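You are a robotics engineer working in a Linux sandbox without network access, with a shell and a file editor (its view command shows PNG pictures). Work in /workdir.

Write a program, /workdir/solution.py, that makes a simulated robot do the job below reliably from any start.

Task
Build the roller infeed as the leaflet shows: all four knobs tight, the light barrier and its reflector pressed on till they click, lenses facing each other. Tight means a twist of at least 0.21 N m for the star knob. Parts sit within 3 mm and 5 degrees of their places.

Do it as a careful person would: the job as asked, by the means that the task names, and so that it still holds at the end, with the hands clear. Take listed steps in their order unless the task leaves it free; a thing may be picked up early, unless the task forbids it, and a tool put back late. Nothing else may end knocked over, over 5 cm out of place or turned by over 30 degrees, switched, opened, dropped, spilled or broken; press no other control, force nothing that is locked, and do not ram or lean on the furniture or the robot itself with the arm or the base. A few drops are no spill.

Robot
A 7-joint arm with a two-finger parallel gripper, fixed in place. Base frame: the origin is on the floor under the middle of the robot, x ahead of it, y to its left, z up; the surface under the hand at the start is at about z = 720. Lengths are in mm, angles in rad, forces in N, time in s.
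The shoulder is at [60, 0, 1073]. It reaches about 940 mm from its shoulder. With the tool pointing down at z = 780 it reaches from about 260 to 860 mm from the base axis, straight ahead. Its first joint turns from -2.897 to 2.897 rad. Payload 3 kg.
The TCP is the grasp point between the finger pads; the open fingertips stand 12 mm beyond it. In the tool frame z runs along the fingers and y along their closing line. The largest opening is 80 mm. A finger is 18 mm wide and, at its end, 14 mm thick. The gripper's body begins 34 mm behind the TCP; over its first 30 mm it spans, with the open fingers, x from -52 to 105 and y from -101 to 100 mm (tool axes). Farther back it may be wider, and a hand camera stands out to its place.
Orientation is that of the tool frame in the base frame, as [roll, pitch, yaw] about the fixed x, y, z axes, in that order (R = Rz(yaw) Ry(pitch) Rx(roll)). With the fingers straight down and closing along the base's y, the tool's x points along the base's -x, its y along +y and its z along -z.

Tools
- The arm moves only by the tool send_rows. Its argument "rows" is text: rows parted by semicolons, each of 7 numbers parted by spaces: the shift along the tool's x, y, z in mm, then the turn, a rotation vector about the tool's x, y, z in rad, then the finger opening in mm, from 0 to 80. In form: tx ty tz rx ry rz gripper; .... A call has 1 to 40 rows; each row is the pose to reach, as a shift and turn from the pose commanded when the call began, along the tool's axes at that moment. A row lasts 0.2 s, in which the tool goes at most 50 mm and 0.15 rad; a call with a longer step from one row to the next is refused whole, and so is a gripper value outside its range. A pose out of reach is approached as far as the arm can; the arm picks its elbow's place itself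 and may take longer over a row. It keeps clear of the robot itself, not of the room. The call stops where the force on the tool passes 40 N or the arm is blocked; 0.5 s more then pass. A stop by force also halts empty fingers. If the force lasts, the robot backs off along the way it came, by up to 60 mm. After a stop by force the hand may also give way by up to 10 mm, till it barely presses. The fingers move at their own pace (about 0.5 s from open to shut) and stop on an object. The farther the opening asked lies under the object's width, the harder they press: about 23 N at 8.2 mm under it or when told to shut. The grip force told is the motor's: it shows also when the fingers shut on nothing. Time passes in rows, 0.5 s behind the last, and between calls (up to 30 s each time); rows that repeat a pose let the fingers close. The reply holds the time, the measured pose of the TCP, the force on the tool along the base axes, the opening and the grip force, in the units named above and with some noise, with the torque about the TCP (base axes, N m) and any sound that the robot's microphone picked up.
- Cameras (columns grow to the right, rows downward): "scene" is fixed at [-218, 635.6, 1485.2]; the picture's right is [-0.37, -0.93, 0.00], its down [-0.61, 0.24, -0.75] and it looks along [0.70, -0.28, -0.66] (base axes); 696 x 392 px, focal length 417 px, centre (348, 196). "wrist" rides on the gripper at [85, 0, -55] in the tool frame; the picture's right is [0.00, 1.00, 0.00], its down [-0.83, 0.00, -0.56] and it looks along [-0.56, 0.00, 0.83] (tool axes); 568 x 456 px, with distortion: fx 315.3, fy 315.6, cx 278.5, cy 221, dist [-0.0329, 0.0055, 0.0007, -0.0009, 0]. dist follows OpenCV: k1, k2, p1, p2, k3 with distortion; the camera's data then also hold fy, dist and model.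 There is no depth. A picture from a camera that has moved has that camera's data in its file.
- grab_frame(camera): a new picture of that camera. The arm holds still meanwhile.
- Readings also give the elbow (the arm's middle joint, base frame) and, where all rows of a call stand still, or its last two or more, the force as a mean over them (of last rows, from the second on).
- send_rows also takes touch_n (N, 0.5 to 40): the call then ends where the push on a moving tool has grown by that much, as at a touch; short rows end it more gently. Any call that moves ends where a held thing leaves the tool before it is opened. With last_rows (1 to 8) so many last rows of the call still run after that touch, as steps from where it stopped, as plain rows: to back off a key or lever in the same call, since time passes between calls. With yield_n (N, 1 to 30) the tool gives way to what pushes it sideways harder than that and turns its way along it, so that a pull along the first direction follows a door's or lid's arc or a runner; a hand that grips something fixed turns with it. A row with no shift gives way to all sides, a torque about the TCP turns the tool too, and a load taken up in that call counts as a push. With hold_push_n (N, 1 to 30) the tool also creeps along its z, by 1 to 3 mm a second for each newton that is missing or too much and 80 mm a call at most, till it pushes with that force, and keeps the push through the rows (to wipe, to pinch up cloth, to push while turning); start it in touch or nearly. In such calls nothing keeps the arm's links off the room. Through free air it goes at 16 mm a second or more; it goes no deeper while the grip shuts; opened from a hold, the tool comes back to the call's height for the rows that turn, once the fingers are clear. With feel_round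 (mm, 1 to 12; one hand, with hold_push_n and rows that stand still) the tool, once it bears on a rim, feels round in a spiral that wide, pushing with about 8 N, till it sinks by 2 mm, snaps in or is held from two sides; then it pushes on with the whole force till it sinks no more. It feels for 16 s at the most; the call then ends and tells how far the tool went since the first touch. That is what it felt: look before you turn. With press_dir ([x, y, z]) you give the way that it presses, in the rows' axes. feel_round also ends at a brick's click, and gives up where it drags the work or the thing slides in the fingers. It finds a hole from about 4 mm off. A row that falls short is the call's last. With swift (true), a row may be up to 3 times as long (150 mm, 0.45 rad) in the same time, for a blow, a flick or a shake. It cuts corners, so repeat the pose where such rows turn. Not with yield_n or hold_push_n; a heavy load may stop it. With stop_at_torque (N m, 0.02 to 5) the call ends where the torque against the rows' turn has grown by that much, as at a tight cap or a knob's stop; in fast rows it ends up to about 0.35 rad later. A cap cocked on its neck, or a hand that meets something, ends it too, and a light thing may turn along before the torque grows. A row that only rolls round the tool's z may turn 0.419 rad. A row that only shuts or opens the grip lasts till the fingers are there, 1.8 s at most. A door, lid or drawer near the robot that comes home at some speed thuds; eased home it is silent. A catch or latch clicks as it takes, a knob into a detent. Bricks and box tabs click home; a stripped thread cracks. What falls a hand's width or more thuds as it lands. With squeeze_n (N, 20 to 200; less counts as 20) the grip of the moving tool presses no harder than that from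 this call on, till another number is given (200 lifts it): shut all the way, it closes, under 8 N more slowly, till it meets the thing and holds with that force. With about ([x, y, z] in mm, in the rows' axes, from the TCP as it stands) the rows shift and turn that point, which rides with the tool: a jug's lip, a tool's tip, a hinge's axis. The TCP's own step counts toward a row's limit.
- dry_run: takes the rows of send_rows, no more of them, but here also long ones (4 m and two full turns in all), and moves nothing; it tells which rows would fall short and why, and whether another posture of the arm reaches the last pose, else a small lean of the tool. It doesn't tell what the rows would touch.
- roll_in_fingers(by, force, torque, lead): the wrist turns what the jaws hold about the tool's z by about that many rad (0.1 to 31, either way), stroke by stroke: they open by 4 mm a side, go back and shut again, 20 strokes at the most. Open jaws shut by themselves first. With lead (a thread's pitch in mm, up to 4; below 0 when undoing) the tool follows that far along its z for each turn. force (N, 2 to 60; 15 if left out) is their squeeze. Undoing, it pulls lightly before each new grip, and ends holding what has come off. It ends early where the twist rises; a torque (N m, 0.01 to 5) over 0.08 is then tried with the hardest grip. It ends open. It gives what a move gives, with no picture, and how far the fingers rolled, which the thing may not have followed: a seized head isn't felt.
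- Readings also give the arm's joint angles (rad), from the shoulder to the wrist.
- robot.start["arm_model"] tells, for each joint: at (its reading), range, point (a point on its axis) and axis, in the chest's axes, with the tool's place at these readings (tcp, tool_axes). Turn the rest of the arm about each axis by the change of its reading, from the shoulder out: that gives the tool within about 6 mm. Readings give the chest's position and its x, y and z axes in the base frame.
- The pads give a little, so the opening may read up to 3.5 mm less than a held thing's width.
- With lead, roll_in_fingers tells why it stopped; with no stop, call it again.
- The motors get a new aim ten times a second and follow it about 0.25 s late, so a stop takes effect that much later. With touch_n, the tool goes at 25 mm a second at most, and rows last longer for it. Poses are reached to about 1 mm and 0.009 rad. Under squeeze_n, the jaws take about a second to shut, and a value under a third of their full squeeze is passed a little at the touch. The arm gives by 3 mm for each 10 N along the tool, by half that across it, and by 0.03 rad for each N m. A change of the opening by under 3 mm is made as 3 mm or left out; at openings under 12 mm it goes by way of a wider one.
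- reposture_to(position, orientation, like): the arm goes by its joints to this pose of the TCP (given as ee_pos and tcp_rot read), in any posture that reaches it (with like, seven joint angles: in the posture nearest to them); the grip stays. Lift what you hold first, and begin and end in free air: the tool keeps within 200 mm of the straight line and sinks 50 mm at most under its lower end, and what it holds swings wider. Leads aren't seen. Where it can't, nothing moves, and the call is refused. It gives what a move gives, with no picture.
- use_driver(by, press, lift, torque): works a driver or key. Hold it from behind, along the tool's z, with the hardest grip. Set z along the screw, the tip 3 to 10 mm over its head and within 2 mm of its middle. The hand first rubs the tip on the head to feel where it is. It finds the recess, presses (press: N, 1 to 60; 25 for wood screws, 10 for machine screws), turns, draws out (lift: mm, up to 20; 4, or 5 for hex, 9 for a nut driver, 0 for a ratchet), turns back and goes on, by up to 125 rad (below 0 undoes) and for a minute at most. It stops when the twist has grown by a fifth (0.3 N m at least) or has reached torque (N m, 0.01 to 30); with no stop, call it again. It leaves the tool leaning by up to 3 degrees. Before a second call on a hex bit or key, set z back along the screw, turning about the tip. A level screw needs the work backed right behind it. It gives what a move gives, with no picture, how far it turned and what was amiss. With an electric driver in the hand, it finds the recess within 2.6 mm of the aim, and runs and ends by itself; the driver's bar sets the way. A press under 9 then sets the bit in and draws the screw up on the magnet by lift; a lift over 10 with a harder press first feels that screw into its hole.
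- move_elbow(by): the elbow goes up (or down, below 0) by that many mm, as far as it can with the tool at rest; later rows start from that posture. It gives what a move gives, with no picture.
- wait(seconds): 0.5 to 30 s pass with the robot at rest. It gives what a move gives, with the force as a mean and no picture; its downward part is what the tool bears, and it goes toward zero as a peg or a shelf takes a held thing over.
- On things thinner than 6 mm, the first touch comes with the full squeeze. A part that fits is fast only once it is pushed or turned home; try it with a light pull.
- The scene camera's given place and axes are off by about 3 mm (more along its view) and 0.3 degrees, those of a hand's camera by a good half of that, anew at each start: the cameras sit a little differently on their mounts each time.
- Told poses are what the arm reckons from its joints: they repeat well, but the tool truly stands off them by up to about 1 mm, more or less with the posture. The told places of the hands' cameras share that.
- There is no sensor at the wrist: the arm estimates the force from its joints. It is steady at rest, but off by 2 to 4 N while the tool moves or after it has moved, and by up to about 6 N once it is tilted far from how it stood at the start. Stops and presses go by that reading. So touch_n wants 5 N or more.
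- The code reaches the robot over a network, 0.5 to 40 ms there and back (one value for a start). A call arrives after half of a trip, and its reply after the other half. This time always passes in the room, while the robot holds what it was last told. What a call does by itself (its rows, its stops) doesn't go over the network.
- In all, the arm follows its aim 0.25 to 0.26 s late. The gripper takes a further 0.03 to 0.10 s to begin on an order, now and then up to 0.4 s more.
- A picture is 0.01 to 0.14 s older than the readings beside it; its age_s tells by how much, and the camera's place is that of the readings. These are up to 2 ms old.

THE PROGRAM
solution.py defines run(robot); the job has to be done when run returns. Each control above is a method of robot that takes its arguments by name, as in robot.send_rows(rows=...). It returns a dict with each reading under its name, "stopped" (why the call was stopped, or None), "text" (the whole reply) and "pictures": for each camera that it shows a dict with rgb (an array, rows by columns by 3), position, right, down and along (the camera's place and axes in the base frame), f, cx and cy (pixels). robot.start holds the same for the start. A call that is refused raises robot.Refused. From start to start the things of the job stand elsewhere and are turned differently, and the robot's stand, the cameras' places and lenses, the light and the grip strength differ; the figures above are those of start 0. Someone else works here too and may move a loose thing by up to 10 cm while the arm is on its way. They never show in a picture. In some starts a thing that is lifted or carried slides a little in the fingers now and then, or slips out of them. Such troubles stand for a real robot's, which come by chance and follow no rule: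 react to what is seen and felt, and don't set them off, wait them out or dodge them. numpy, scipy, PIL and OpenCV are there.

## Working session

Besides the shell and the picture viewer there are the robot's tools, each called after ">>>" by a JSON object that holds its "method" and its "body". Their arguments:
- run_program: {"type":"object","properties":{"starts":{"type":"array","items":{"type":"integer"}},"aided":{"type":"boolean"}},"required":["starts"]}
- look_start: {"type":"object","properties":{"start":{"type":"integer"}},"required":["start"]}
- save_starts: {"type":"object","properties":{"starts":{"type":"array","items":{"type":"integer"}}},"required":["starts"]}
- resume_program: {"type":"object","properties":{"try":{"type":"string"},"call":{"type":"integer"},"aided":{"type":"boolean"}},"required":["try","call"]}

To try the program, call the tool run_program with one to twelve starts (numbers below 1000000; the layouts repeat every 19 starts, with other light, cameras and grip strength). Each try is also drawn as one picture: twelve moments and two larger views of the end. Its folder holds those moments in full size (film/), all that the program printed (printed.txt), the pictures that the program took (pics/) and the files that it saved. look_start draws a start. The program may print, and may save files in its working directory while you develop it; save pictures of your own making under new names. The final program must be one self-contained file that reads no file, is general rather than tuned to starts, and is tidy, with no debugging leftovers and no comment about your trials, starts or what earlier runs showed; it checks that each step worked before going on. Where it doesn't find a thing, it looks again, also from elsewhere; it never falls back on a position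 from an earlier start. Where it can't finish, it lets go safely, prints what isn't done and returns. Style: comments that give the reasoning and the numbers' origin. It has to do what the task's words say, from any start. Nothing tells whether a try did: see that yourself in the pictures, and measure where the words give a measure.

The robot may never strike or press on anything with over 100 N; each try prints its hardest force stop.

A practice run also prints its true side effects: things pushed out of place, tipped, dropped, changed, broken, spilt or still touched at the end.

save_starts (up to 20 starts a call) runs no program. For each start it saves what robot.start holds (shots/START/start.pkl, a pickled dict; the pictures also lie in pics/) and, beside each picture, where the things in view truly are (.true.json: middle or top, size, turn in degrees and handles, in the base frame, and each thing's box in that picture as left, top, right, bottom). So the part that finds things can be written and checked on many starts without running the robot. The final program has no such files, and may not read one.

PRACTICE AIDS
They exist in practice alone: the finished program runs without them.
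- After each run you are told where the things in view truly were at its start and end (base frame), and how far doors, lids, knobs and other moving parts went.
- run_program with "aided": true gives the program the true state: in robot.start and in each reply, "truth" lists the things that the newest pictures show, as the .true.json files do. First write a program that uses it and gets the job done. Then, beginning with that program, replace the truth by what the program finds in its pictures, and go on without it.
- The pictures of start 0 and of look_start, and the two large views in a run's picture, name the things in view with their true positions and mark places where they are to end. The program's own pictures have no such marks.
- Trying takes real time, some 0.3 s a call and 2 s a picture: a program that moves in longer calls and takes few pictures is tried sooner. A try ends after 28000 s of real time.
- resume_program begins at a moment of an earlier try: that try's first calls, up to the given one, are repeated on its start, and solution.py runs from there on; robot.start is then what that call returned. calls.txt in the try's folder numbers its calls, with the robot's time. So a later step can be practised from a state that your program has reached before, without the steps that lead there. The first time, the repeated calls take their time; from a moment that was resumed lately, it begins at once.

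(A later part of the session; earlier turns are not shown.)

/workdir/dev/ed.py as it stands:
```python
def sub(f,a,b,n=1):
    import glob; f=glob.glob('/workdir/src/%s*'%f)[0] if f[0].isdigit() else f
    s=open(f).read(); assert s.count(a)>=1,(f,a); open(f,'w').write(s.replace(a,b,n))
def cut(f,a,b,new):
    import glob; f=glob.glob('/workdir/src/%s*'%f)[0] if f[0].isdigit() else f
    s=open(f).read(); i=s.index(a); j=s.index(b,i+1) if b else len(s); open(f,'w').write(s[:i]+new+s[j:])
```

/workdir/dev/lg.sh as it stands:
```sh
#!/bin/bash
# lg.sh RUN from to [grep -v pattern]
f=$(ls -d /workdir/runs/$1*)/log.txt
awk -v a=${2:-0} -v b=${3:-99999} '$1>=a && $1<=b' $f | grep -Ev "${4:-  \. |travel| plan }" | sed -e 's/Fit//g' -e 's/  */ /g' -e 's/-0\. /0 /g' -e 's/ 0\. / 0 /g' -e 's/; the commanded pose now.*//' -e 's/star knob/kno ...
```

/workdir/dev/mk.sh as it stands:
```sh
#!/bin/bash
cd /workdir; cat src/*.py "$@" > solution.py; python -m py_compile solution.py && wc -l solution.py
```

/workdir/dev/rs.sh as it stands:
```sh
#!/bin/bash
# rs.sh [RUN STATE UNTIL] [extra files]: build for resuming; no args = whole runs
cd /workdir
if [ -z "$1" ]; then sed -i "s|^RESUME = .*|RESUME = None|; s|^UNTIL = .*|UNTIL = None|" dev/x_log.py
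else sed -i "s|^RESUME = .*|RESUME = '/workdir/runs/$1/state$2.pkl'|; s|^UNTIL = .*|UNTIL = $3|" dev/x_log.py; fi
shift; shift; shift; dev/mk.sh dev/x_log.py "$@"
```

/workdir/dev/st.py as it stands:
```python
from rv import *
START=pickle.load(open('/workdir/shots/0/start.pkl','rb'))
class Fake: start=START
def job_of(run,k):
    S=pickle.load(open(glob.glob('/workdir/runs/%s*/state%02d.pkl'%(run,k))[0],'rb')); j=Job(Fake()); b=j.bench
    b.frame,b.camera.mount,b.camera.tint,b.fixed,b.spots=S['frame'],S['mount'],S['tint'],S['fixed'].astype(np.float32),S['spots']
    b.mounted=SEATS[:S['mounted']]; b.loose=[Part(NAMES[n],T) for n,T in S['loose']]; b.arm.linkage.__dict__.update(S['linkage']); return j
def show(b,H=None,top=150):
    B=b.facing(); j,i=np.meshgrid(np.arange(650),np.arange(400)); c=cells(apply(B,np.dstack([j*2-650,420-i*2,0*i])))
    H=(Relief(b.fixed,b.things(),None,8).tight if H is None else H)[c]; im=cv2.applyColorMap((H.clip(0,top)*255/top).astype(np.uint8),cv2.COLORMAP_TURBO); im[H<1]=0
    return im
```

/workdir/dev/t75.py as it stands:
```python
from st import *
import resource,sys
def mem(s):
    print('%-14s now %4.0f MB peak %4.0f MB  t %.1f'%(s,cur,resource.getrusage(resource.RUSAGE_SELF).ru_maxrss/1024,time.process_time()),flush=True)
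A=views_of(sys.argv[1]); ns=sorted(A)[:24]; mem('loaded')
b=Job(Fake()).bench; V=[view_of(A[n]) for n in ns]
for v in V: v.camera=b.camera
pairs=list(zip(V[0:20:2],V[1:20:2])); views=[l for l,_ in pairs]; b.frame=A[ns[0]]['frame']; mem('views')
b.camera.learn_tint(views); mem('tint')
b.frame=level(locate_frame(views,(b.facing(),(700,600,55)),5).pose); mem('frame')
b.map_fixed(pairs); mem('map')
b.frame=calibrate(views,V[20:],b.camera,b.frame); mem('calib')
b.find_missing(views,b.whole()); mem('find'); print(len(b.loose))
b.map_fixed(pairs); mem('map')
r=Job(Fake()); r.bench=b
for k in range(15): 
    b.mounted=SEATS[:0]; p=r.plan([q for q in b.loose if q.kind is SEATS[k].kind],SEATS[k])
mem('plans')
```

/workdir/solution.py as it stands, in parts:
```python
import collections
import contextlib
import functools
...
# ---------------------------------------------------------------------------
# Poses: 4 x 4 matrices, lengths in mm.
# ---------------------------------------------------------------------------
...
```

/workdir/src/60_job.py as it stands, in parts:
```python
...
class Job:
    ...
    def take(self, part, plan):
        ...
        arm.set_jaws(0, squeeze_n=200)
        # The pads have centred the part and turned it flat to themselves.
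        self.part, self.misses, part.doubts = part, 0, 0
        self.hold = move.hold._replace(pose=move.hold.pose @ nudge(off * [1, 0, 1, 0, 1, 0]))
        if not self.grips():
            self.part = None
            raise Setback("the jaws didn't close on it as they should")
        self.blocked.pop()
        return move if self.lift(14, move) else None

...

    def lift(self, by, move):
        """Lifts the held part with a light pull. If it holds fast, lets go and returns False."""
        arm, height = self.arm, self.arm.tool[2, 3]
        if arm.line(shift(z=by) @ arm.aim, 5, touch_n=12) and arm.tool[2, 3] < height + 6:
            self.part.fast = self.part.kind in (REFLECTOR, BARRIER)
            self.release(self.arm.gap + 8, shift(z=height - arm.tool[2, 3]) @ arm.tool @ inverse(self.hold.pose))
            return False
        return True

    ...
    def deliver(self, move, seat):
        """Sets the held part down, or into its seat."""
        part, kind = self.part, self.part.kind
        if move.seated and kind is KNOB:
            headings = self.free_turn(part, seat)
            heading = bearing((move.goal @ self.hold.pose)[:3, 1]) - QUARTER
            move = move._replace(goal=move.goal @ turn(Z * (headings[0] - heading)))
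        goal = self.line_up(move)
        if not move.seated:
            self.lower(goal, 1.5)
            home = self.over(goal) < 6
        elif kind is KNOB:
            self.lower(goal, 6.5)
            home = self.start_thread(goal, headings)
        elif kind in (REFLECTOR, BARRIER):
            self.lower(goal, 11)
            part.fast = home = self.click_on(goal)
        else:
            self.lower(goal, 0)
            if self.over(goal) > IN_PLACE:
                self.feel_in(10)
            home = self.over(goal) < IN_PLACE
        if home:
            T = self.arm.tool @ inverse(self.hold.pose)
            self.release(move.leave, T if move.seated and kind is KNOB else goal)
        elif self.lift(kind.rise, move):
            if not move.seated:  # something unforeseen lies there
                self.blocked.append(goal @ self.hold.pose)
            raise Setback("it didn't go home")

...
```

```bash
cd /workdir; for r in 047_start132 049_start147; do cat runs/$r/printed.txt; n=$(grep -m1 "RAISED.*how it sits" runs/$r/log.txt | awk '{print $1}'); W=220 dev/lg.sh $r $((n-10)) $((n+22)) "  \. | plan "; done
```

```text
roller: how it sits in the fingers can't be told
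roller: how it sits in the fingers can't be told
light barrier: the part slipped out of the fingers
The roller infeed is built.
calls 884 real 1534 sim 1784 {'grab': 125, 'send': 986, 'repo': 11}
86 confirm [roller@[519. 462.5 757.3] [v86]] -> True [(0.87/196) (0.89/197)]x13 moved [-0.28 -0.14 0.01 0 0. 0 ] truth off [0 0.5 0.3] yaw -48.0 tilt 0
86 === FILL seat2 roller
87 travel [[326.57 467.98 844.59 2.88 -1.21 0.07]]  err [-0.5 0.39 0.45 1.47 2.73 2.66]
89 confirm [roller@[314.1 479.3 741. ] [v89]] -> True [(0.89/169) (0.87/173)]x15 moved [ 0.25 -0.26 0 0 0 0 ] truth off [ 0.1 1.3 0 ] yaw 44.0 tilt 0
90 travel [[314.12 479.28 780. 2.9 -1.22 0 ]]  err [-0.03 0 0.3 1.59 0.97 2.26]
91 confirm [roller@[313.8 479.2 741. ] [v89 v91]] -> True [(0.85/403) (0.85/233)]x15 moved [ 0.3 -0.13 0 0. 0 0 ] truth off [-0.2 1.2 0 ] yaw 44.0 tilt 0
94 lift [14 Move(hold [0. 0 4. 2.22 2.22 0 ] w30 take 36.0 leave 36 goal [550.24 427.87 756.92 0 0. 2.31] lean 0 SEAT)] -> True 
95 travel [[550.54 428.14 808.51 1.13 -2.93 0 ] roller@[313.8 479.2 741. ] [[0. 0 4. 2.22 2.22 0 ] [ 0 -0.39 3.8 -2.22 -2.22 0 ] 30 0.50]]  err [ 0.43 -0.5 0.5 2.43 4.5 1.2 ]
96 see_hold [v96] RAISED Setback("how it sits in the fingers can't be told") [(0.06/196) (0.07/186) (0.06/172) (0.06/159)]
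98 travel [[502.43 451.58 933.27 -0.73 -2.96 -0.04]]  err [-0.07 0.5 -0.14 4.5 -2.27 0.28]
102 travel [[532.78 375.56 933.27 1.75 -2.51 0.08]]  err [-0.5 0.17 0.5 -4.04 -4.25 -4.5 ]
104 travel [[604.26 415.45 933.27 3.11 -0.35 0.15]]  err [ 0.17 -0.3 0.08 1.96 -4.27 -3.89]
106 confirm [roller@[278.6 444.1 740. ] [v106]] -> True [(0.86/64) (0.86/64)]x15 moved [ 0.22 0.27 -1.01 0.02 0 0.02] truth off [-0.4 0.1 -1. ] yaw 44.0 tilt 0
106 confirm [roller@[243.6 410. 741. ] [v106]] -> True [(0.68/63) (0.77/64)]x15 moved [ 0.99 -0.23 0 0 0 0 ] truth off [-0.4 1. 0 ] yaw 44.0 tilt 0
106 confirm [roller@[424.9 739.9 735. ] [v106]] -> True [(0.82/45) (0.87/45)]x15 moved [ 0.44 -0.22 0 0 0 -0.01] truth off [-0.1 -0.1 0 ] yaw -84.0 tilt 18
106 confirm [guide rail@[459.3 292.1 734. ] [v101 v106]] -> True [(0.99/568) (1.00/260)]x17 moved [ 0.42 -0.47 0 0 0 0. ] truth off [-0.7 0.1 0 ] yaw -42.0 tilt 0
106 confirm [guide rail@[420.5 233.8 734. ] [v106 v101]] -> True [(0.92/311) (0.87/204)]x17 moved [-0.26 0.66 0 0. 0 0 ] truth off [-0.5 -0.2 0 ] yaw 140.0 tilt 0
106 confirm [knob@[760.9 248.4 734.1] [v101]] -> True [(0.89/37) (0.89/36)]x15 moved [0.2 0 0.24 0 0.01 0 ] truth off [-0.1 0.4 -0.9] yaw 20.0 tilt 90
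106 confirm [light barrier@[760.3 146.7 729.7] [v101]] -> True [(0.83/29) (0.86/29)]x13 moved [-0.04 0 -0.34 0 0.01 0 ] truth off [-0.7 0.7 -0.3] yaw 112.0 tilt 90
106 review [[v101 v103 v106]]  12
106 find_missing [[v101 v103 v106] [[551. 426.9 720. 0 0. 0 ] [480 480 72]]] -> False [(0.22/95) (0.29/104)]x24 missing ['roller']; last [('light barrier@[760.3 146.7 729.7]', array([-0., 1., 0.]), 'truth off [-0.7 0.7 -
106 find_missing [[v101 v103 v106] [[576.42 398.83 720. 0 0. -0.83] [390 220 120]]] -> False [(0.21/63) (0.17/335)]x52 missing ['roller']; last [('light barrier@[760.3 146.7 729.7]', array([-0., 1., 0.]), 'truth off [-0.
106 find_missing [[v101 v103 v106] [[551. 426.9 720. 0 0. 0 ] [420 420 120]]] -> False [(0.30/275) (0.17/335)]x71 missing ['roller']; last [('light barrier@[760.3 146.7 729.7]', array([-0., 1., 0.]), 'truth off [-0.7 0.7
107 travel [[ 792.68 165.59 1070.82 0.35 -3.08 0.01]]  err [ 0.5 -0.5 -0.5 -0.98 -3.27 4.5 ]
110 travel [[ 669.65 280.47 1070.82 0.66 -3.02 0.02]]  err [ 0.5 -0.5 -0.04 4.5 -4.27 -2.17]
112 travel [[ 556.47 394.32 1070.82 1.02 -2.92 0.02]]  err [ 0.5 -0.24 0.38 4.5 3.72 -3.06]
114 travel [[ 451.81 513.46 1070.82 1.38 -2.78 0.03]]  err [ 0.5 0.45 0.5 -1.62 -0.27 0.66]
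117 travel [[ 350.18 642.15 1070.82 1.68 -2.61 0.04]]  err [ 0.16 0.5 0.5 3.79 2.73 -4.05]
roller: how it sits in the fingers can't be told
The roller infeed is built.
calls 787 real 2023 sim 1730 {'grab': 155, 'send': 1081, 'repo': 10}
86 confirm [roller@[401.5 555.3 757.3] [v86]] -> True [(0.86/195) (0.83/196)]x13 moved [-0.23 -0.12 0 0 0 0. ] truth off [ 0.5 -0.7 0.3] yaw -46.0 tilt 0
86 === FILL seat2 roller
87 travel [[323.19 716.5 844.46 2.92 -1.12 0.07]]  err [ 0.26 0.5 -0.23 0.62 -3.88 -4.5 ]
89 confirm [roller@[310.1 727.9 741. ] [v89]] -> True [(0.86/165) (0.86/167)]x15 moved [-0.79 0.74 0 0 0 0.01] truth off [ 0.1 -0.1 0 ] yaw 48.0 tilt 0
90 travel [[310.07 727.86 780. 2.94 -1.12 0 ]]  err [ 0.11 0.5 -0.3 1.6 -4.5 1.53]
91 confirm [roller@[310.1 727.7 741. ] [v89 v91]] -> True [(0.85/395) (0.84/225)]x15 moved [-0.07 -0.11 0 0 0 0 ] truth off [ 0.1 -0.3 0 ] yaw 48.0 tilt 0
94 lift [14 Move(hold [ 0 0. 4. 2.22 -2.22 0 ] w30 take 46.0 leave 36 goal [433.86 520.86 756.92 0 0 -0.81] lean 0 SEAT)] -> True 
95 travel [[434.31 521.28 808.83 -1.16 2.91 0 ] roller@[310.1 727.7 741. ] [[ 0 0. 4. 2.22 -2.22 0 ] [ 0 0.62 4. -2.22 2.22 0.01] 30 0.50]]  err [ 0.5 -0.5 0.5 3.32 4.5 -1.18]
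96 see_hold [v96] RAISED Setback("how it sits in the fingers can't be told") [(0.07/187) (0.05/187) (0.02/168) (0.05/156)]
98 travel [[381.86 533.84 933.14 -0.39 -3.02 -0.02]]  err [0.19 0.5 0.16 1.5 1.12 0.92]
102 travel [[427.47 465.69 933.14 2.03 -2.3 0.1 ]]  err [ 0.5 -0.1 0.49 -0.37 2.12 -2.24]
104 travel [[489.17 519.7 933.14 -3.14 -0.01 -0.15]]  err [ 0.29 0 0.37 -3.57 -0.88 -0.26]
106 confirm [roller@[177.6 579.1 741. ] [v103 v106]] -> True [(0.86/130) (0.79/67)]x15 moved [ 0.72 0.42 0 0 0 0. ] truth off [-0.4 -0.9 0 ] yaw 48.0 tilt 4
106 confirm [roller@[211. 616.4 741. ] [v103 v106]] -> True [(0.85/140) (0.76/68)]x15 moved [-0.77 -0.46 0 0 0 0 ] truth off [0 -0.6 0 ] yaw 48.0 tilt 4
106 confirm [roller@[145.9 542.6 741. ] [v106]] -> True [(0.86/63) (0.82/65)]x15 moved [-2.36 0.26 0 0 0 0 ] truth off [ 0.9 -0.4 0 ] yaw 48.0 tilt 0
106 confirm [end stop@[730.1 358.5 752.4] [v101]] -> True [(0.71/82) (0.71/83)]x13 moved [ 0.67 -1.08 0 0 0 0.01] truth off [ 2.1 -1.5 -0.6] yaw 17.0 tilt 0
106 confirm [guide rail@[342.2 402.6 733.9] [v103 v106 v101]] -> True [(0.94/811) (0.83/327)]x17 moved [-0.19 -0.2 -0.01 0 0 0 ] truth off [ 0.2 -0.4 -0.1] yaw -50.0 tilt 0
106 confirm [guide rail@[327.1 306.4 733.9] [v101]] -> True [(0.94/175) (0.92/177)]x17 moved [-0.06 0.01 0 0 0 0 ] truth off [ 0.1 -0.6 -0.1] yaw 136.0 tilt 0
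106 confirm [knob@[620.1 346.2 734.1] [v101]] -> True [(0.85/39) (0.85/39)]x15 moved [-0.56 0 -0.32 0 0 0. ] truth off [ 0.1 -1.8 -0.9] yaw -134.0 tilt 90
106 confirm [knob@[565.9 176.4 734.1] [v101]] -> True [(0.94/18) (0.94/18)]x15 moved [ 0.22 0 -0.02 0 -0.01 0 ] truth off [-0.1 -1.6 -0.9] yaw -66.0 tilt 90
106 confirm [reflector@[460.6 275.8 727.8] [v106 v101]] -> True [(1.00/76) (1.00/38)]x13 moved [ 0.61 0 0.26 0 -0.01 0 ] truth off [-0.4 -1.2 -0.2] yaw 33.0 tilt 90
106 review [[v101 v103 v106]]  12
106 find_missing [[v101 v103 v106] [[434.6 519.8 720. 0 0. 0 ] [480 480 72]]] -> False [(0.45/239) (0.26/159)]x20 missing ['roller']; last [('light barrier@[594.9 260.4 729.8]', array([-0., 1., -0.]), 'truth off [-0.1 -0
106 find_missing [[v101 v103 v106] [[460.6 492.73 720. 0 0. -0.81] [390 220 120]]] -> False [(0.26/175) (0.28/377)]x55 missing ['roller']; last [('light barrier@[594.9 260.4 729.8]', array([-0., 1., -0.]), 'truth off [-0
106 find_missing [[v101 v103 v106] [[434.6 519.8 720. 0 0. 0 ] [420 420 120]]] -> True [(0.31/292) (0.28/377)]x55 missing []; last [('roller@[312.4 727.3 741. ]', array([0., 0., 1.]), 'truth off [-2.6 1.3 0 ] yaw 48.0 ti
106 search [[434.6 519.8 803.6]]  
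107 travel [[324.5 715.86 844.46 2.92 -1.12 0.07]]  err [-0.18 -0.32 0.5 -4.5 3.13 -1.27]
108 confirm [roller@[314.7 725.1 741. ] [v108]] -> True [(0.85/172) (0.87/172)]x15 moved [-0.07 -3.12 0 0 0 0. ] truth off [-0.3 -0.9 0 ] yaw 48.0 tilt 0
109 travel [[314.69 725.12 780. 2.94 -1.12 0 ]]  err [ 0.32 -0.12 0.1 -1.59 -2.01 0.94]
110 confirm [roller@[314.6 725.1 741. ] [v108 v110]] -> True [(0.86/397) (0.84/225)]x15 moved [-0.07 0.11 0 0 0 0 ] truth off [-0.4 -0.9 0 ] yaw 48.0 tilt 0
113 lift [14 Move(hold [ 0 0. 4. 2.22 -2.22 0 ] w30 take 46.0 leave 36 goal [433.79 521.07 756.91 0 0 -0.81] lean 0 SEAT)] -> True 
114 travel [[433.26 520.56 808.43 -1.16 2.92 0 ] roller@[314.6 725.1 741. ] [[ 0 0. 4. 2.22 -2.22 0 ] [ 0 -0.73 3.7 -2.22 2.22 0 ] 30 0.50]]  err [-0.5 0.15 -0.27 1.33 4.5 -4.5 ]
115 see_hold [v115]  [(0.50/212) (0.23/222)]x16 slid [ 1.52 -0.31 -0.38 0 -0.01 0.01] truth off [ 0.3 -0.7 0.4] yaw -47.0 tilt 1
115 frame_in [v115] -> [460.39 492.63 720.25 0 0 -0.81] [(0.89/568) (0.89/568)]x1 d [-0.07 -0.23 0.33 -2.4 0.55 0.03]
117 see_hold [v117]  [(0.80/218) (0.23/215)]x16 slid [-0.51 -0.04 -0.32 0 0 -0.01] truth off [ 0.5 -0.9 1.5] yaw -47.0 tilt 1
117 frame_in [v117] -> [460.54 492.64 720.23 0 0 -0.81] [(0.89/490) (0.89/490)]x1 d [ 0.03 -0.11 0.31 -2.86 -0.11 -0.13]
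```

```bash
cd /workdir/dev; cat > /tmp/e.py <<'EOF'
from ed import *
sub('10','''import collections
''','''"""Builds the roller infeed in the leaflet's order: six rollers, the end stop, two guide rails,
four star knobs, the reflector and the light barrier.

Seeing    Each part is modelled as a few prisms, whose edges are fitted to wrist pictures. The scene
          camera only tells roughly where the frame is. A survey round the frame then calibrates the
          wrist camera, finds the parts, and maps by stereo what else stands on the bench.
Planning  A hold is sought that leaves the hand and the arm room both where the part lies and at its
          seat. Where there is none, as for a knob on its side, the part is stood up on the bench first.
Doing     A part is looked at before it is gripped, and again in the fingers, together with the frame,
          just over its seat. It is lowered till it touches. The knobs are turned till the twist rises,
          and the two sensors are pressed till they click.
Checking  A seat counts as filled only once a picture shows its part there. A step that goes wrong
          raises a Setback, upon which the robot looks round and plans anew from what it sees.

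Lengths are in mm, angles in rad and forces in N.
"""

import collections
''')
sub('10','# Poses: 4 x 4 matrices, lengths in mm.','# Poses, as 4 x 4 matrices.')
EOF
PYTHONPATH=.:$PYTHONPATH python /tmp/e.py; cd ..; dev/mk.sh; awk 'length>120{print FILENAME": "FNR": "length}' src/*.py; python -m pyflakes solution.py 2>&1 | head; python - <<'EOF'
import ast,re,collections
s=open('/workdir/solution.py').read(); t=ast.parse(s)
names=set()
for n in ast.walk(t):
    if isinstance(n,(ast.FunctionDef,ast.ClassDef)): names.add(n.name)
    elif isinstance(n,ast.Name) and isinstance(n.ctx,ast.Store): names.add(n.id)
    elif isinstance(n,ast.Attribute) and isinstance(n.ctx,ast.Store): names.add(n.attr)
    elif isinstance(n,ast.arg): names.add(n.arg)
loads=collections.Counter()
for n in ast.walk(t):
    if isinstance(n,ast.Name) and isinstance(n.ctx,ast.Load): loads[n.id]+=1
    elif isinstance(n,ast.Attribute) and isinstance(n.ctx,ast.Load): loads[n.attr]+=1
print([n for n in names if not loads[n]])
# unused locals per function
for f in ast.walk(t):
    if isinstance(f,ast.FunctionDef):
        st={n.id for n in ast.walk(f) if isinstance(n,ast.Name) and isinstance(n.ctx,ast.Store)}|{a.arg for a in f.args.args}
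        ld={n.id for n in ast.walk(f) if isinstance(n,ast.Name) and isinstance(n.ctx,ast.Load)}
        u=st-ld-{'_','self'}
        if u: print(f.name,u)
EOF
cd dev; python t75.py 049_start142; cd ..; dev/rs.sh
```

```text
2280 solution.py
python3.13: No module named pyflakes
['__init__', '_']
lift {'move'}
loaded         now   95 MB peak  100 MB  t 0.5
views          now  121 MB peak  120 MB  t 0.7
tint           now  134 MB peak  134 MB  t 0.7
frame          now  173 MB peak  173 MB  t 10.9
map            now  194 MB peak  280 MB  t 13.0
calib          now  194 MB peak  280 MB  t 13.7
find           now  309 MB peak  309 MB  t 38.1
15
map            now  321 MB peak  373 MB  t 40.2
plans          now  340 MB peak  373 MB  t 46.8
2379 solution.py
```

```bash
cd /workdir/dev; cat > /tmp/e.py <<'EOF'
from ed import *
sub('60','def lift(self, by, move):','def lift(self, by):')
sub('60','self.lift(14, move)','self.lift(14)')
sub('60','self.lift(kind.rise, move)','self.lift(kind.rise)')
EOF
PYTHONPATH=.:$PYTHONPATH python /tmp/e.py; cd ..; grep -n "lift(" src/*.py; dev/rs.sh; df -h /workdir | tail -1
```

```text
src/60_job.py:193:        return move if self.lift(14) else None
src/60_job.py:240:    def lift(self, by):
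src/60_job.py:373:        elif self.lift(kind.rise):
2379 solution.py
/dev/vda        252G  7.7G   74G  10% /
```

>>> {"method": "run_program", "body": {"starts": [149,150,151,152,153,154,155,156], "aided": true}}

```text
start 149: the program ran to its end; ended at 1730 s after 867 calls; force stops 0; side effects: none; picture: runs/050_start149/film.png
truly, at the start (base frame, mm): roller frame middle [492.0, 477.0, 748.0], turned -41.0 degrees; roller middle [108.0, 508.0, 735.0], turned -143.0 degrees; roller middle [195.0, 591.0, 741.0], turned 39.0 degrees; roller middle [234.0, 622.0, 741.0], turned 39.0 degrees; roller middle [273.0, 654.0, 741.0], turned 39.0 degrees; roller middle [312.0, 685.0, 741.0], turned 39.0 degrees; roller middle [350.0, 717.0, 741.0], turned 39.0 degrees; guide rail middle [336.0, 422.0, 734.0], turned -40.0 degrees; guide rail middle [286.0, 350.0, 734.0], turned 131.0 degrees; end stop middle [647.0, 329.0, 753.0], turned 134.0 degrees; star knob middle [436.0, 201.0, 735.0], turned -44.0 degrees; star knob middle [530.0, 145.0, 735.0], turned 179.0 degrees; star knob middle [579.0, 209.0, 735.0], turned -22.0 degrees; star knob middle [604.0, 96.0, 735.0], turned 34.0 degrees; light barrier middle [497.0, 272.0, 730.0], turned -92.0 degrees; reflector middle [678.0, 227.0, 728.0], turned -76.0 degrees
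truly, at the end (base frame, mm): roller frame middle [491.0, 477.0, 748.0], turned -41.0 degrees; roller middle [568.0, 411.0, 757.0], turned 139.0 degrees; roller middle [532.0, 442.0, 757.0], turned -41.0 degrees; roller middle [496.0, 472.0, 757.0], turned -41.0 degrees; roller middle [425.0, 533.0, 757.0], turned -41.0 degrees; roller middle [390.0, 564.0, 757.0], turned 139.0 degrees; roller middle [462.0, 502.0, 757.0], turned -41.0 degrees; guide rail middle [509.0, 559.0, 780.0], turned -41.0 degrees; guide rail middle [413.0, 447.0, 780.0], turned 139.0 degrees; end stop middle [597.0, 385.0, 765.0], turned 140.0 degrees; star knob middle [356.0, 490.0, 791.0], turned 171.0 degrees; star knob middle [458.0, 606.0, 791.0], turned -82.0 degrees; star knob middle [564.0, 514.0, 791.0], turned -130.0 degrees; star knob middle [465.0, 397.0, 791.0], turned -98.0 degrees; light barrier middle [529.0, 340.0, 787.0], turned -40.0 degrees; reflector middle [632.0, 460.0, 787.0], turned -40.0 degrees
roller: the part slipped out of the fingers
star knob: the part slipped out of the fingers
star knob: it isn't where it was
star knob: the part slipped out of the fingers
star knob: the part slipped out of the fingers
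The roller infeed is built.
calls 867 real 1215 sim 1730 {'grab': 101, 'send': 799, 'repo': 11}

start 150: the program ran to its end; ended at 1783 s after 1019 calls; force stops 0; side effects: none; picture: runs/050_start150/film.png
truly, at the start (base frame, mm): roller frame middle [447.0, 403.0, 748.0], turned -49.0 degrees; roller middle [183.0, 351.0, 735.0], turned 136.0 degrees; roller middle [120.0, 444.0, 741.0], turned 51.0 degrees; roller middle [151.0, 482.0, 741.0], turned 51.0 degrees; roller middle [183.0, 521.0, 741.0], turned 51.0 degrees; roller middle [215.0, 560.0, 741.0], turned 51.0 degrees; roller middle [352.0, 719.0, 735.0], turned 175.0 degrees; guide rail middle [390.0, 200.0, 734.0], turned -44.0 degrees; guide rail middle [292.0, 222.0, 734.0], turned 134.0 degrees; end stop middle [617.0, 222.0, 753.0], turned 89.0 degrees; star knob middle [581.0, 50.0, 735.0], turned -3.0 degrees; star knob middle [532.0, 169.0, 735.0], turned 71.0 degrees; star knob middle [701.0, 144.0, 735.0], turned -73.0 degrees; star knob middle [498.0, -4.0, 735.0], turned 131.0 degrees; light barrier middle [782.0, 234.0, 730.0], turned -157.0 degrees; reflector middle [382.0, 66.0, 728.0], turned -46.0 degrees
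truly, at the end (base frame, mm): roller frame middle [447.0, 402.0, 748.0], turned -49.0 degrees; roller middle [422.0, 432.0, 757.0], turned 131.0 degrees; roller middle [482.0, 361.0, 757.0], turned -49.0 degrees; roller middle [452.0, 397.0, 757.0], turned -49.0 degrees; roller middle [391.0, 468.0, 757.0], turned -49.0 degrees; roller middle [359.0, 503.0, 757.0], turned -49.0 degrees; roller middle [514.0, 325.0, 757.0], turned 131.0 degrees; guide rail middle [365.0, 384.0, 780.0], turned 131.0 degrees; guide rail middle [478.0, 480.0, 780.0], turned -49.0 degrees; end stop middle [539.0, 296.0, 765.0], turned 131.0 degrees; star knob middle [408.0, 328.0, 791.0], turned -160.0 degrees; star knob middle [433.0, 534.0, 791.0], turned -84.0 degrees; star knob middle [524.0, 429.0, 791.0], turned -178.0 degrees; star knob middle [316.0, 434.0, 791.0], turned -177.0 degrees; light barrier middle [465.0, 261.0, 787.0], turned -49.0 degrees; reflector middle [584.0, 365.0, 787.0], turned -49.0 degrees
The roller infeed is built.
calls 1019 real 1246 sim 1783 {'grab': 85, 'send': 873, 'repo': 6}

start 151: the simulator could not run this start; take another

start 152: the program ran to its end; ended at 1492 s after 756 calls; force stops 0; side effects: none; picture: runs/050_start152/film.png
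truly, at the start (base frame, mm): roller frame middle [574.0, 394.0, 748.0], turned -45.0 degrees; roller middle [194.0, 463.0, 741.0], turned 44.0 degrees; roller middle [230.0, 498.0, 741.0], turned 44.0 degrees; roller middle [266.0, 533.0, 741.0], turned 44.0 degrees; roller middle [273.0, 319.0, 735.0], turned -135.0 degrees; roller middle [325.0, 616.0, 741.0], turned 44.0 degrees; roller middle [466.0, 727.0, 735.0], turned -12.0 degrees; guide rail middle [410.0, 357.0, 734.0], turned -49.0 degrees; guide rail middle [376.0, 304.0, 734.0], turned 138.0 degrees; end stop middle [878.0, 148.0, 753.0], turned 66.0 degrees; star knob middle [722.0, 63.0, 735.0], turned -27.0 degrees; star knob middle [784.0, 254.0, 735.0], turned 107.0 degrees; star knob middle [574.0, 104.0, 735.0], turned -34.0 degrees; star knob middle [735.0, 212.0, 735.0], turned 115.0 degrees; light barrier middle [638.0, 135.0, 730.0], turned -55.0 degrees; reflector middle [668.0, 11.0, 728.0], turned -136.0 degrees
truly, at the end (base frame, mm): roller frame middle [574.0, 394.0, 748.0], turned -45.0 degrees; roller middle [613.0, 356.0, 757.0], turned -45.0 degrees; roller middle [579.0, 389.0, 757.0], turned -45.0 degrees; roller middle [513.0, 455.0, 757.0], turned -45.0 degrees; roller middle [546.0, 422.0, 757.0], turned 135.0 degrees; roller middle [479.0, 487.0, 757.0], turned -45.0 degrees; roller middle [646.0, 322.0, 757.0], turned -45.0 degrees; guide rail middle [599.0, 474.0, 780.0], turned -45.0 degrees; guide rail middle [494.0, 369.0, 780.0], turned 135.0 degrees; end stop middle [674.0, 294.0, 765.0], turned 135.0 degrees; star knob middle [543.0, 316.0, 791.0], turned -30.0 degrees; star knob middle [549.0, 526.0, 791.0], turned 169.0 degrees; star knob middle [441.0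, 416.0, 791.0], turned -159.0 degrees; star knob middle [652.0, 426.0, 791.0], turned 10.0 degrees; light barrier middle [602.0, 255.0, 787.0], turned -45.0 degrees; reflector middle [713.0, 367.0, 787.0], turned -45.0 degrees
The roller infeed is built.
calls 756 real 1073 sim 1492 {'grab': 83, 'send': 709, 'repo': 5}

start 153: the program ran to its end; ended at 652 s after 350 calls; force stops 0; side effects: none; picture: runs/050_start153/film.png
truly, at the start (base frame, mm): roller frame middle [604.0, -27.0, 748.0], turned -91.0 degrees; roller middle [350.0, 248.0, 741.0], turned 2.0 degrees; roller middle [401.0, 227.0, 741.0], turned 3.0 degrees; roller middle [451.0, 229.0, 741.0], turned 3.0 degrees; roller middle [501.0, 231.0, 741.0], turned 3.0 degrees; roller middle [551.0, 234.0, 741.0], turned 3.0 degrees; roller middle [681.0, 223.0, 735.0], turned 8.0 degrees; guide rail middle [426.0, 20.0, 734.0], turned 96.0 degrees; guide rail middle [336.0, -57.0, 734.0], turned 93.0 degrees; end stop middle [706.0, -336.0, 753.0], turned 68.0 degrees; star knob middle [420.0, -198.0, 735.0], turned -80.0 degrees; star knob middle [344.0, -449.0, 735.0], turned 44.0 degrees; star knob middle [445.0, -432.0, 735.0], turned 116.0 degrees; star knob middle [665.0, -268.0, 735.0], turned -174.0 degrees; light barrier middle [524.0, -371.0, 730.0], turned 57.0 degrees; reflector middle [450.0, -344.0, 728.0], turned 136.0 degrees
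truly, at the end (base frame, mm): roller frame middle [604.0, -27.0, 748.0], turned -91.0 degrees; roller middle [602.0, -129.0, 757.0], turned -91.0 degrees; roller middle [603.0, -81.0, 757.0], turned -91.0 degrees; roller middle [605.0, -34.0, 757.0], turned -91.0 degrees; roller middle [606.0, 13.0, 757.0], turned -91.0 degrees; roller middle [607.0, 60.0, 757.0], turned -91.0 degrees; roller middle [609.0, 106.0, 757.0], turned 89.0 degrees; guide rail middle [680.0, 11.0, 780.0], turned -91.0 degrees; guide rail middle [580.0, -260.0, 734.0], turned -152.0 degrees; end stop middle [600.0, -168.0, 765.0], turned 89.0 degrees; star knob middle [420.0, -198.0, 735.0], turned -80.0 degrees; star knob middle [344.0, -449.0, 735.0], turned 44.0 degrees; star knob middle [445.0, -432.0, 735.0], turned 116.0 degrees; star knob middle [665.0, -268.0, 735.0], turned -174.0 degrees; light barrier middle [524.0, -371.0, 730.0], turned 57.0 degrees; reflector middle [450.0, -344.0, 728.0], turned 136.0 degrees
guide rail: it isn't where it was
guide rail: it met something on its way down
guide rail: it met something on its way down
guide rail: it met something on its way down
guide rail: it met something on its way down
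guide rail: it met something on its way down
guide rail: it met something on its way down
guide rail: it met something on its way down
Stopped: no try with the guide rail worked.
Not mounted: guide rail, guide rail, star knob, star knob, star knob, star knob, reflector, light barrier.
calls 350 real 616 sim 652 {'grab': 61, 'send': 261, 'repo': 7}

start 154: the program ran to its end; ended at 1481 s after 729 calls; force stops 0; side effects: none; picture: runs/050_start154/film.png
truly, at the start (base frame, mm): roller frame middle [472.0, 436.0, 748.0], turned 133.0 degrees; roller middle [105.0, 411.0, 735.0], turned -132.0 degrees; roller middle [169.0, 525.0, 741.0], turned 40.0 degrees; roller middle [207.0, 557.0, 741.0], turned 40.0 degrees; roller middle [246.0, 589.0, 741.0], turned 40.0 degrees; roller middle [284.0, 621.0, 741.0], turned 40.0 degrees; roller middle [423.0, 748.0, 735.0], turned 36.0 degrees; guide rail middle [377.0, 345.0, 734.0], turned -47.0 degrees; guide rail middle [270.0, 299.0, 734.0], turned 121.0 degrees; end stop middle [706.0, 292.0, 753.0], turned -49.0 degrees; star knob middle [771.0, 232.0, 735.0], turned 26.0 degrees; star knob middle [564.0, 135.0, 735.0], turned 87.0 degrees; star knob middle [679.0, 112.0, 735.0], turned 0.0 degrees; star knob middle [424.0, 182.0, 735.0], turned -93.0 degrees; light barrier middle [699.0, 367.0, 730.0], turned 69.0 degrees; reflector middle [745.0, 166.0, 728.0], turned 38.0 degrees
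truly, at the end (base frame, mm): roller frame middle [471.0, 435.0, 748.0], turned 133.0 degrees; roller middle [402.0, 510.0, 757.0], turned 132.0 degrees; roller middle [466.0, 440.0, 757.0], turned -47.0 degrees; roller middle [498.0, 406.0, 757.0], turned -47.0 degrees; roller middle [530.0, 371.0, 757.0], turned -47.0 degrees; roller middle [561.0, 337.0, 757.0], turned -47.0 degrees; roller middle [435.0, 475.0, 757.0], turned -47.0 degrees; guide rail middle [444.0, 356.0, 780.0], turned 132.0 degrees; guide rail middle [552.0, 456.0, 780.0], turned -47.0 degrees; end stop middle [376.0, 538.0, 765.0], turned -48.0 degrees; star knob middle [601.0, 405.0, 791.0], turned -131.0 degrees; star knob middle [489.0, 301.0, 791.0], turned -98.0 degrees; star knob middle [393.0, 405.0, 791.0], turned -119.0 degrees; star knob middle [506.0, 509.0, 791.0], turned -122.0 degrees; light barrier middle [450.0, 575.0, 787.0], turned 133.0 degrees; reflector middle [333.0, 468.0, 787.0], turned 133.0 degrees
The roller infeed is built.
calls 729 real 1088 sim 1481 {'grab': 91, 'send': 724, 'repo': 5}

start 155: the program ran to its end; ended at 1530 s after 750 calls; force stops 0; side effects: none; picture: runs/050_start155/film.png
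truly, at the start (base frame, mm): roller frame middle [491.0, 352.0, 748.0], turned -45.0 degrees; roller middle [118.0, 405.0, 741.0], turned 45.0 degrees; roller middle [154.0, 440.0, 741.0], turned 45.0 degrees; roller middle [189.0, 475.0, 741.0], turned 45.0 degrees; roller middle [225.0, 510.0, 741.0], turned 45.0 degrees; roller middle [260.0, 545.0, 741.0], turned 45.0 degrees; roller middle [348.0, 618.0, 735.0], turned 48.0 degrees; guide rail middle [324.0, 302.0, 734.0], turned 133.0 degrees; guide rail middle [323.0, 164.0, 734.0], turned -34.0 degrees; end stop middle [700.0, 198.0, 753.0], turned 39.0 degrees; star knob middle [635.0, -93.0, 735.0], turned 149.0 degrees; star knob middle [653.0, 91.0, 735.0], turned 178.0 degrees; star knob middle [665.0, 17.0, 735.0], turned -125.0 degrees; star knob middle [626.0, 178.0, 735.0], turned 128.0 degrees; light barrier middle [794.0, 136.0, 730.0], turned -126.0 degrees; reflector middle [796.0, 222.0, 728.0], turned 135.0 degrees
truly, at the end (base frame, mm): roller frame middle [490.0, 352.0, 748.0], turned -45.0 degrees; roller middle [562.0, 280.0, 757.0], turned -45.0 degrees; roller middle [528.0, 313.0, 757.0], turned -45.0 degrees; roller middle [496.0, 346.0, 757.0], turned -45.0 degrees; roller middle [463.0, 380.0, 757.0], turned -45.0 degrees; roller middle [396.0, 447.0, 757.0], turned -45.0 degrees; roller middle [429.0, 413.0, 757.0], turned -45.0 degrees; guide rail middle [515.0, 433.0, 780.0], turned -45.0 degrees; guide rail middle [411.0, 327.0, 780.0], turned 135.0 degrees; end stop middle [590.0, 253.0, 765.0], turned 135.0 degrees; star knob middle [566.0, 384.0, 791.0], turned -171.0 degrees; star knob middle [357.0, 375.0, 791.0], turned 170.0 degrees; star knob middle [457.0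, 275.0, 791.0], turned -173.0 degrees; star knob middle [467.0, 483.0, 791.0], turned -119.0 degrees; light barrier middle [518.0, 213.0, 787.0], turned -45.0 degrees; reflector middle [630.0, 324.0, 787.0], turned -45.0 degrees
reflector: it isn't where it was
light barrier: it has turned in the fingers
The roller infeed is built.
calls 750 real 1119 sim 1530 {'grab': 87, 'send': 753, 'repo': 6}

start 156: the program ran to its end; ended at 1630 s after 825 calls; force stops 0; side effects: none; picture: runs/050_start156/film.png
truly, at the start (base frame, mm): roller frame middle [434.0, 405.0, 748.0], turned -39.0 degrees; roller middle [103.0, 471.0, 741.0], turned 42.0 degrees; roller middle [140.0, 505.0, 741.0], turned 42.0 degrees; roller middle [177.0, 539.0, 741.0], turned 42.0 degrees; roller middle [214.0, 572.0, 741.0], turned 42.0 degrees; roller middle [251.0, 606.0, 741.0], turned 42.0 degrees; roller middle [288.0, 640.0, 741.0], turned 42.0 degrees; guide rail middle [290.0, 323.0, 734.0], turned -53.0 degrees; guide rail middle [235.0, 248.0, 734.0], turned 134.0 degrees; end stop middle [418.0, 55.0, 753.0], turned -147.0 degrees; star knob middle [517.0, -38.0, 735.0], turned -70.0 degrees; star knob middle [604.0, 128.0, 735.0], turned -133.0 degrees; star knob middle [709.0, 201.0, 735.0], turned -136.0 degrees; star knob middle [617.0, 281.0, 735.0], turned 50.0 degrees; light barrier middle [554.0, 67.0, 730.0], turned -29.0 degrees; reflector middle [427.0, 186.0, 728.0], turned 124.0 degrees
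truly, at the end (base frame, mm): roller frame middle [433.0, 405.0, 748.0], turned -39.0 degrees; roller middle [513.0, 341.0, 757.0], turned -39.0 degrees; roller middle [476.0, 371.0, 757.0], turned -39.0 degrees; roller middle [439.0, 401.0, 757.0], turned -39.0 degrees; roller middle [366.0, 459.0, 757.0], turned -39.0 degrees; roller middle [330.0, 489.0, 757.0], turned -39.0 degrees; roller middle [403.0, 430.0, 757.0], turned -39.0 degrees; guide rail middle [356.0, 372.0, 780.0], turned 141.0 degrees; guide rail middle [449.0, 488.0, 780.0], turned -39.0 degrees; end stop middle [543.0, 317.0, 765.0], turned -39.0 degrees; star knob middle [410.0, 326.0, 791.0], turned 53.0 degrees; star knob middle [396.0, 533.0, 791.0], turned -144.0 degrees; star knob middle [299.0, 414.0, 791.0], turned -179.0 degrees; star knob middle [505.0, 445.0, 791.0], turned -160.0 degrees; light barrier middle [475.0, 269.0, 787.0], turned -39.0 degrees; reflector middle [575.0, 392.0, 787.0], turned -39.0 degrees
star knob: how it sits in the fingers can't be told
star knob: the part slipped out of the fingers
The roller infeed is built.
calls 825 real 1185 sim 1630 {'grab': 99, 'send': 792, 'repo': 6}
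```

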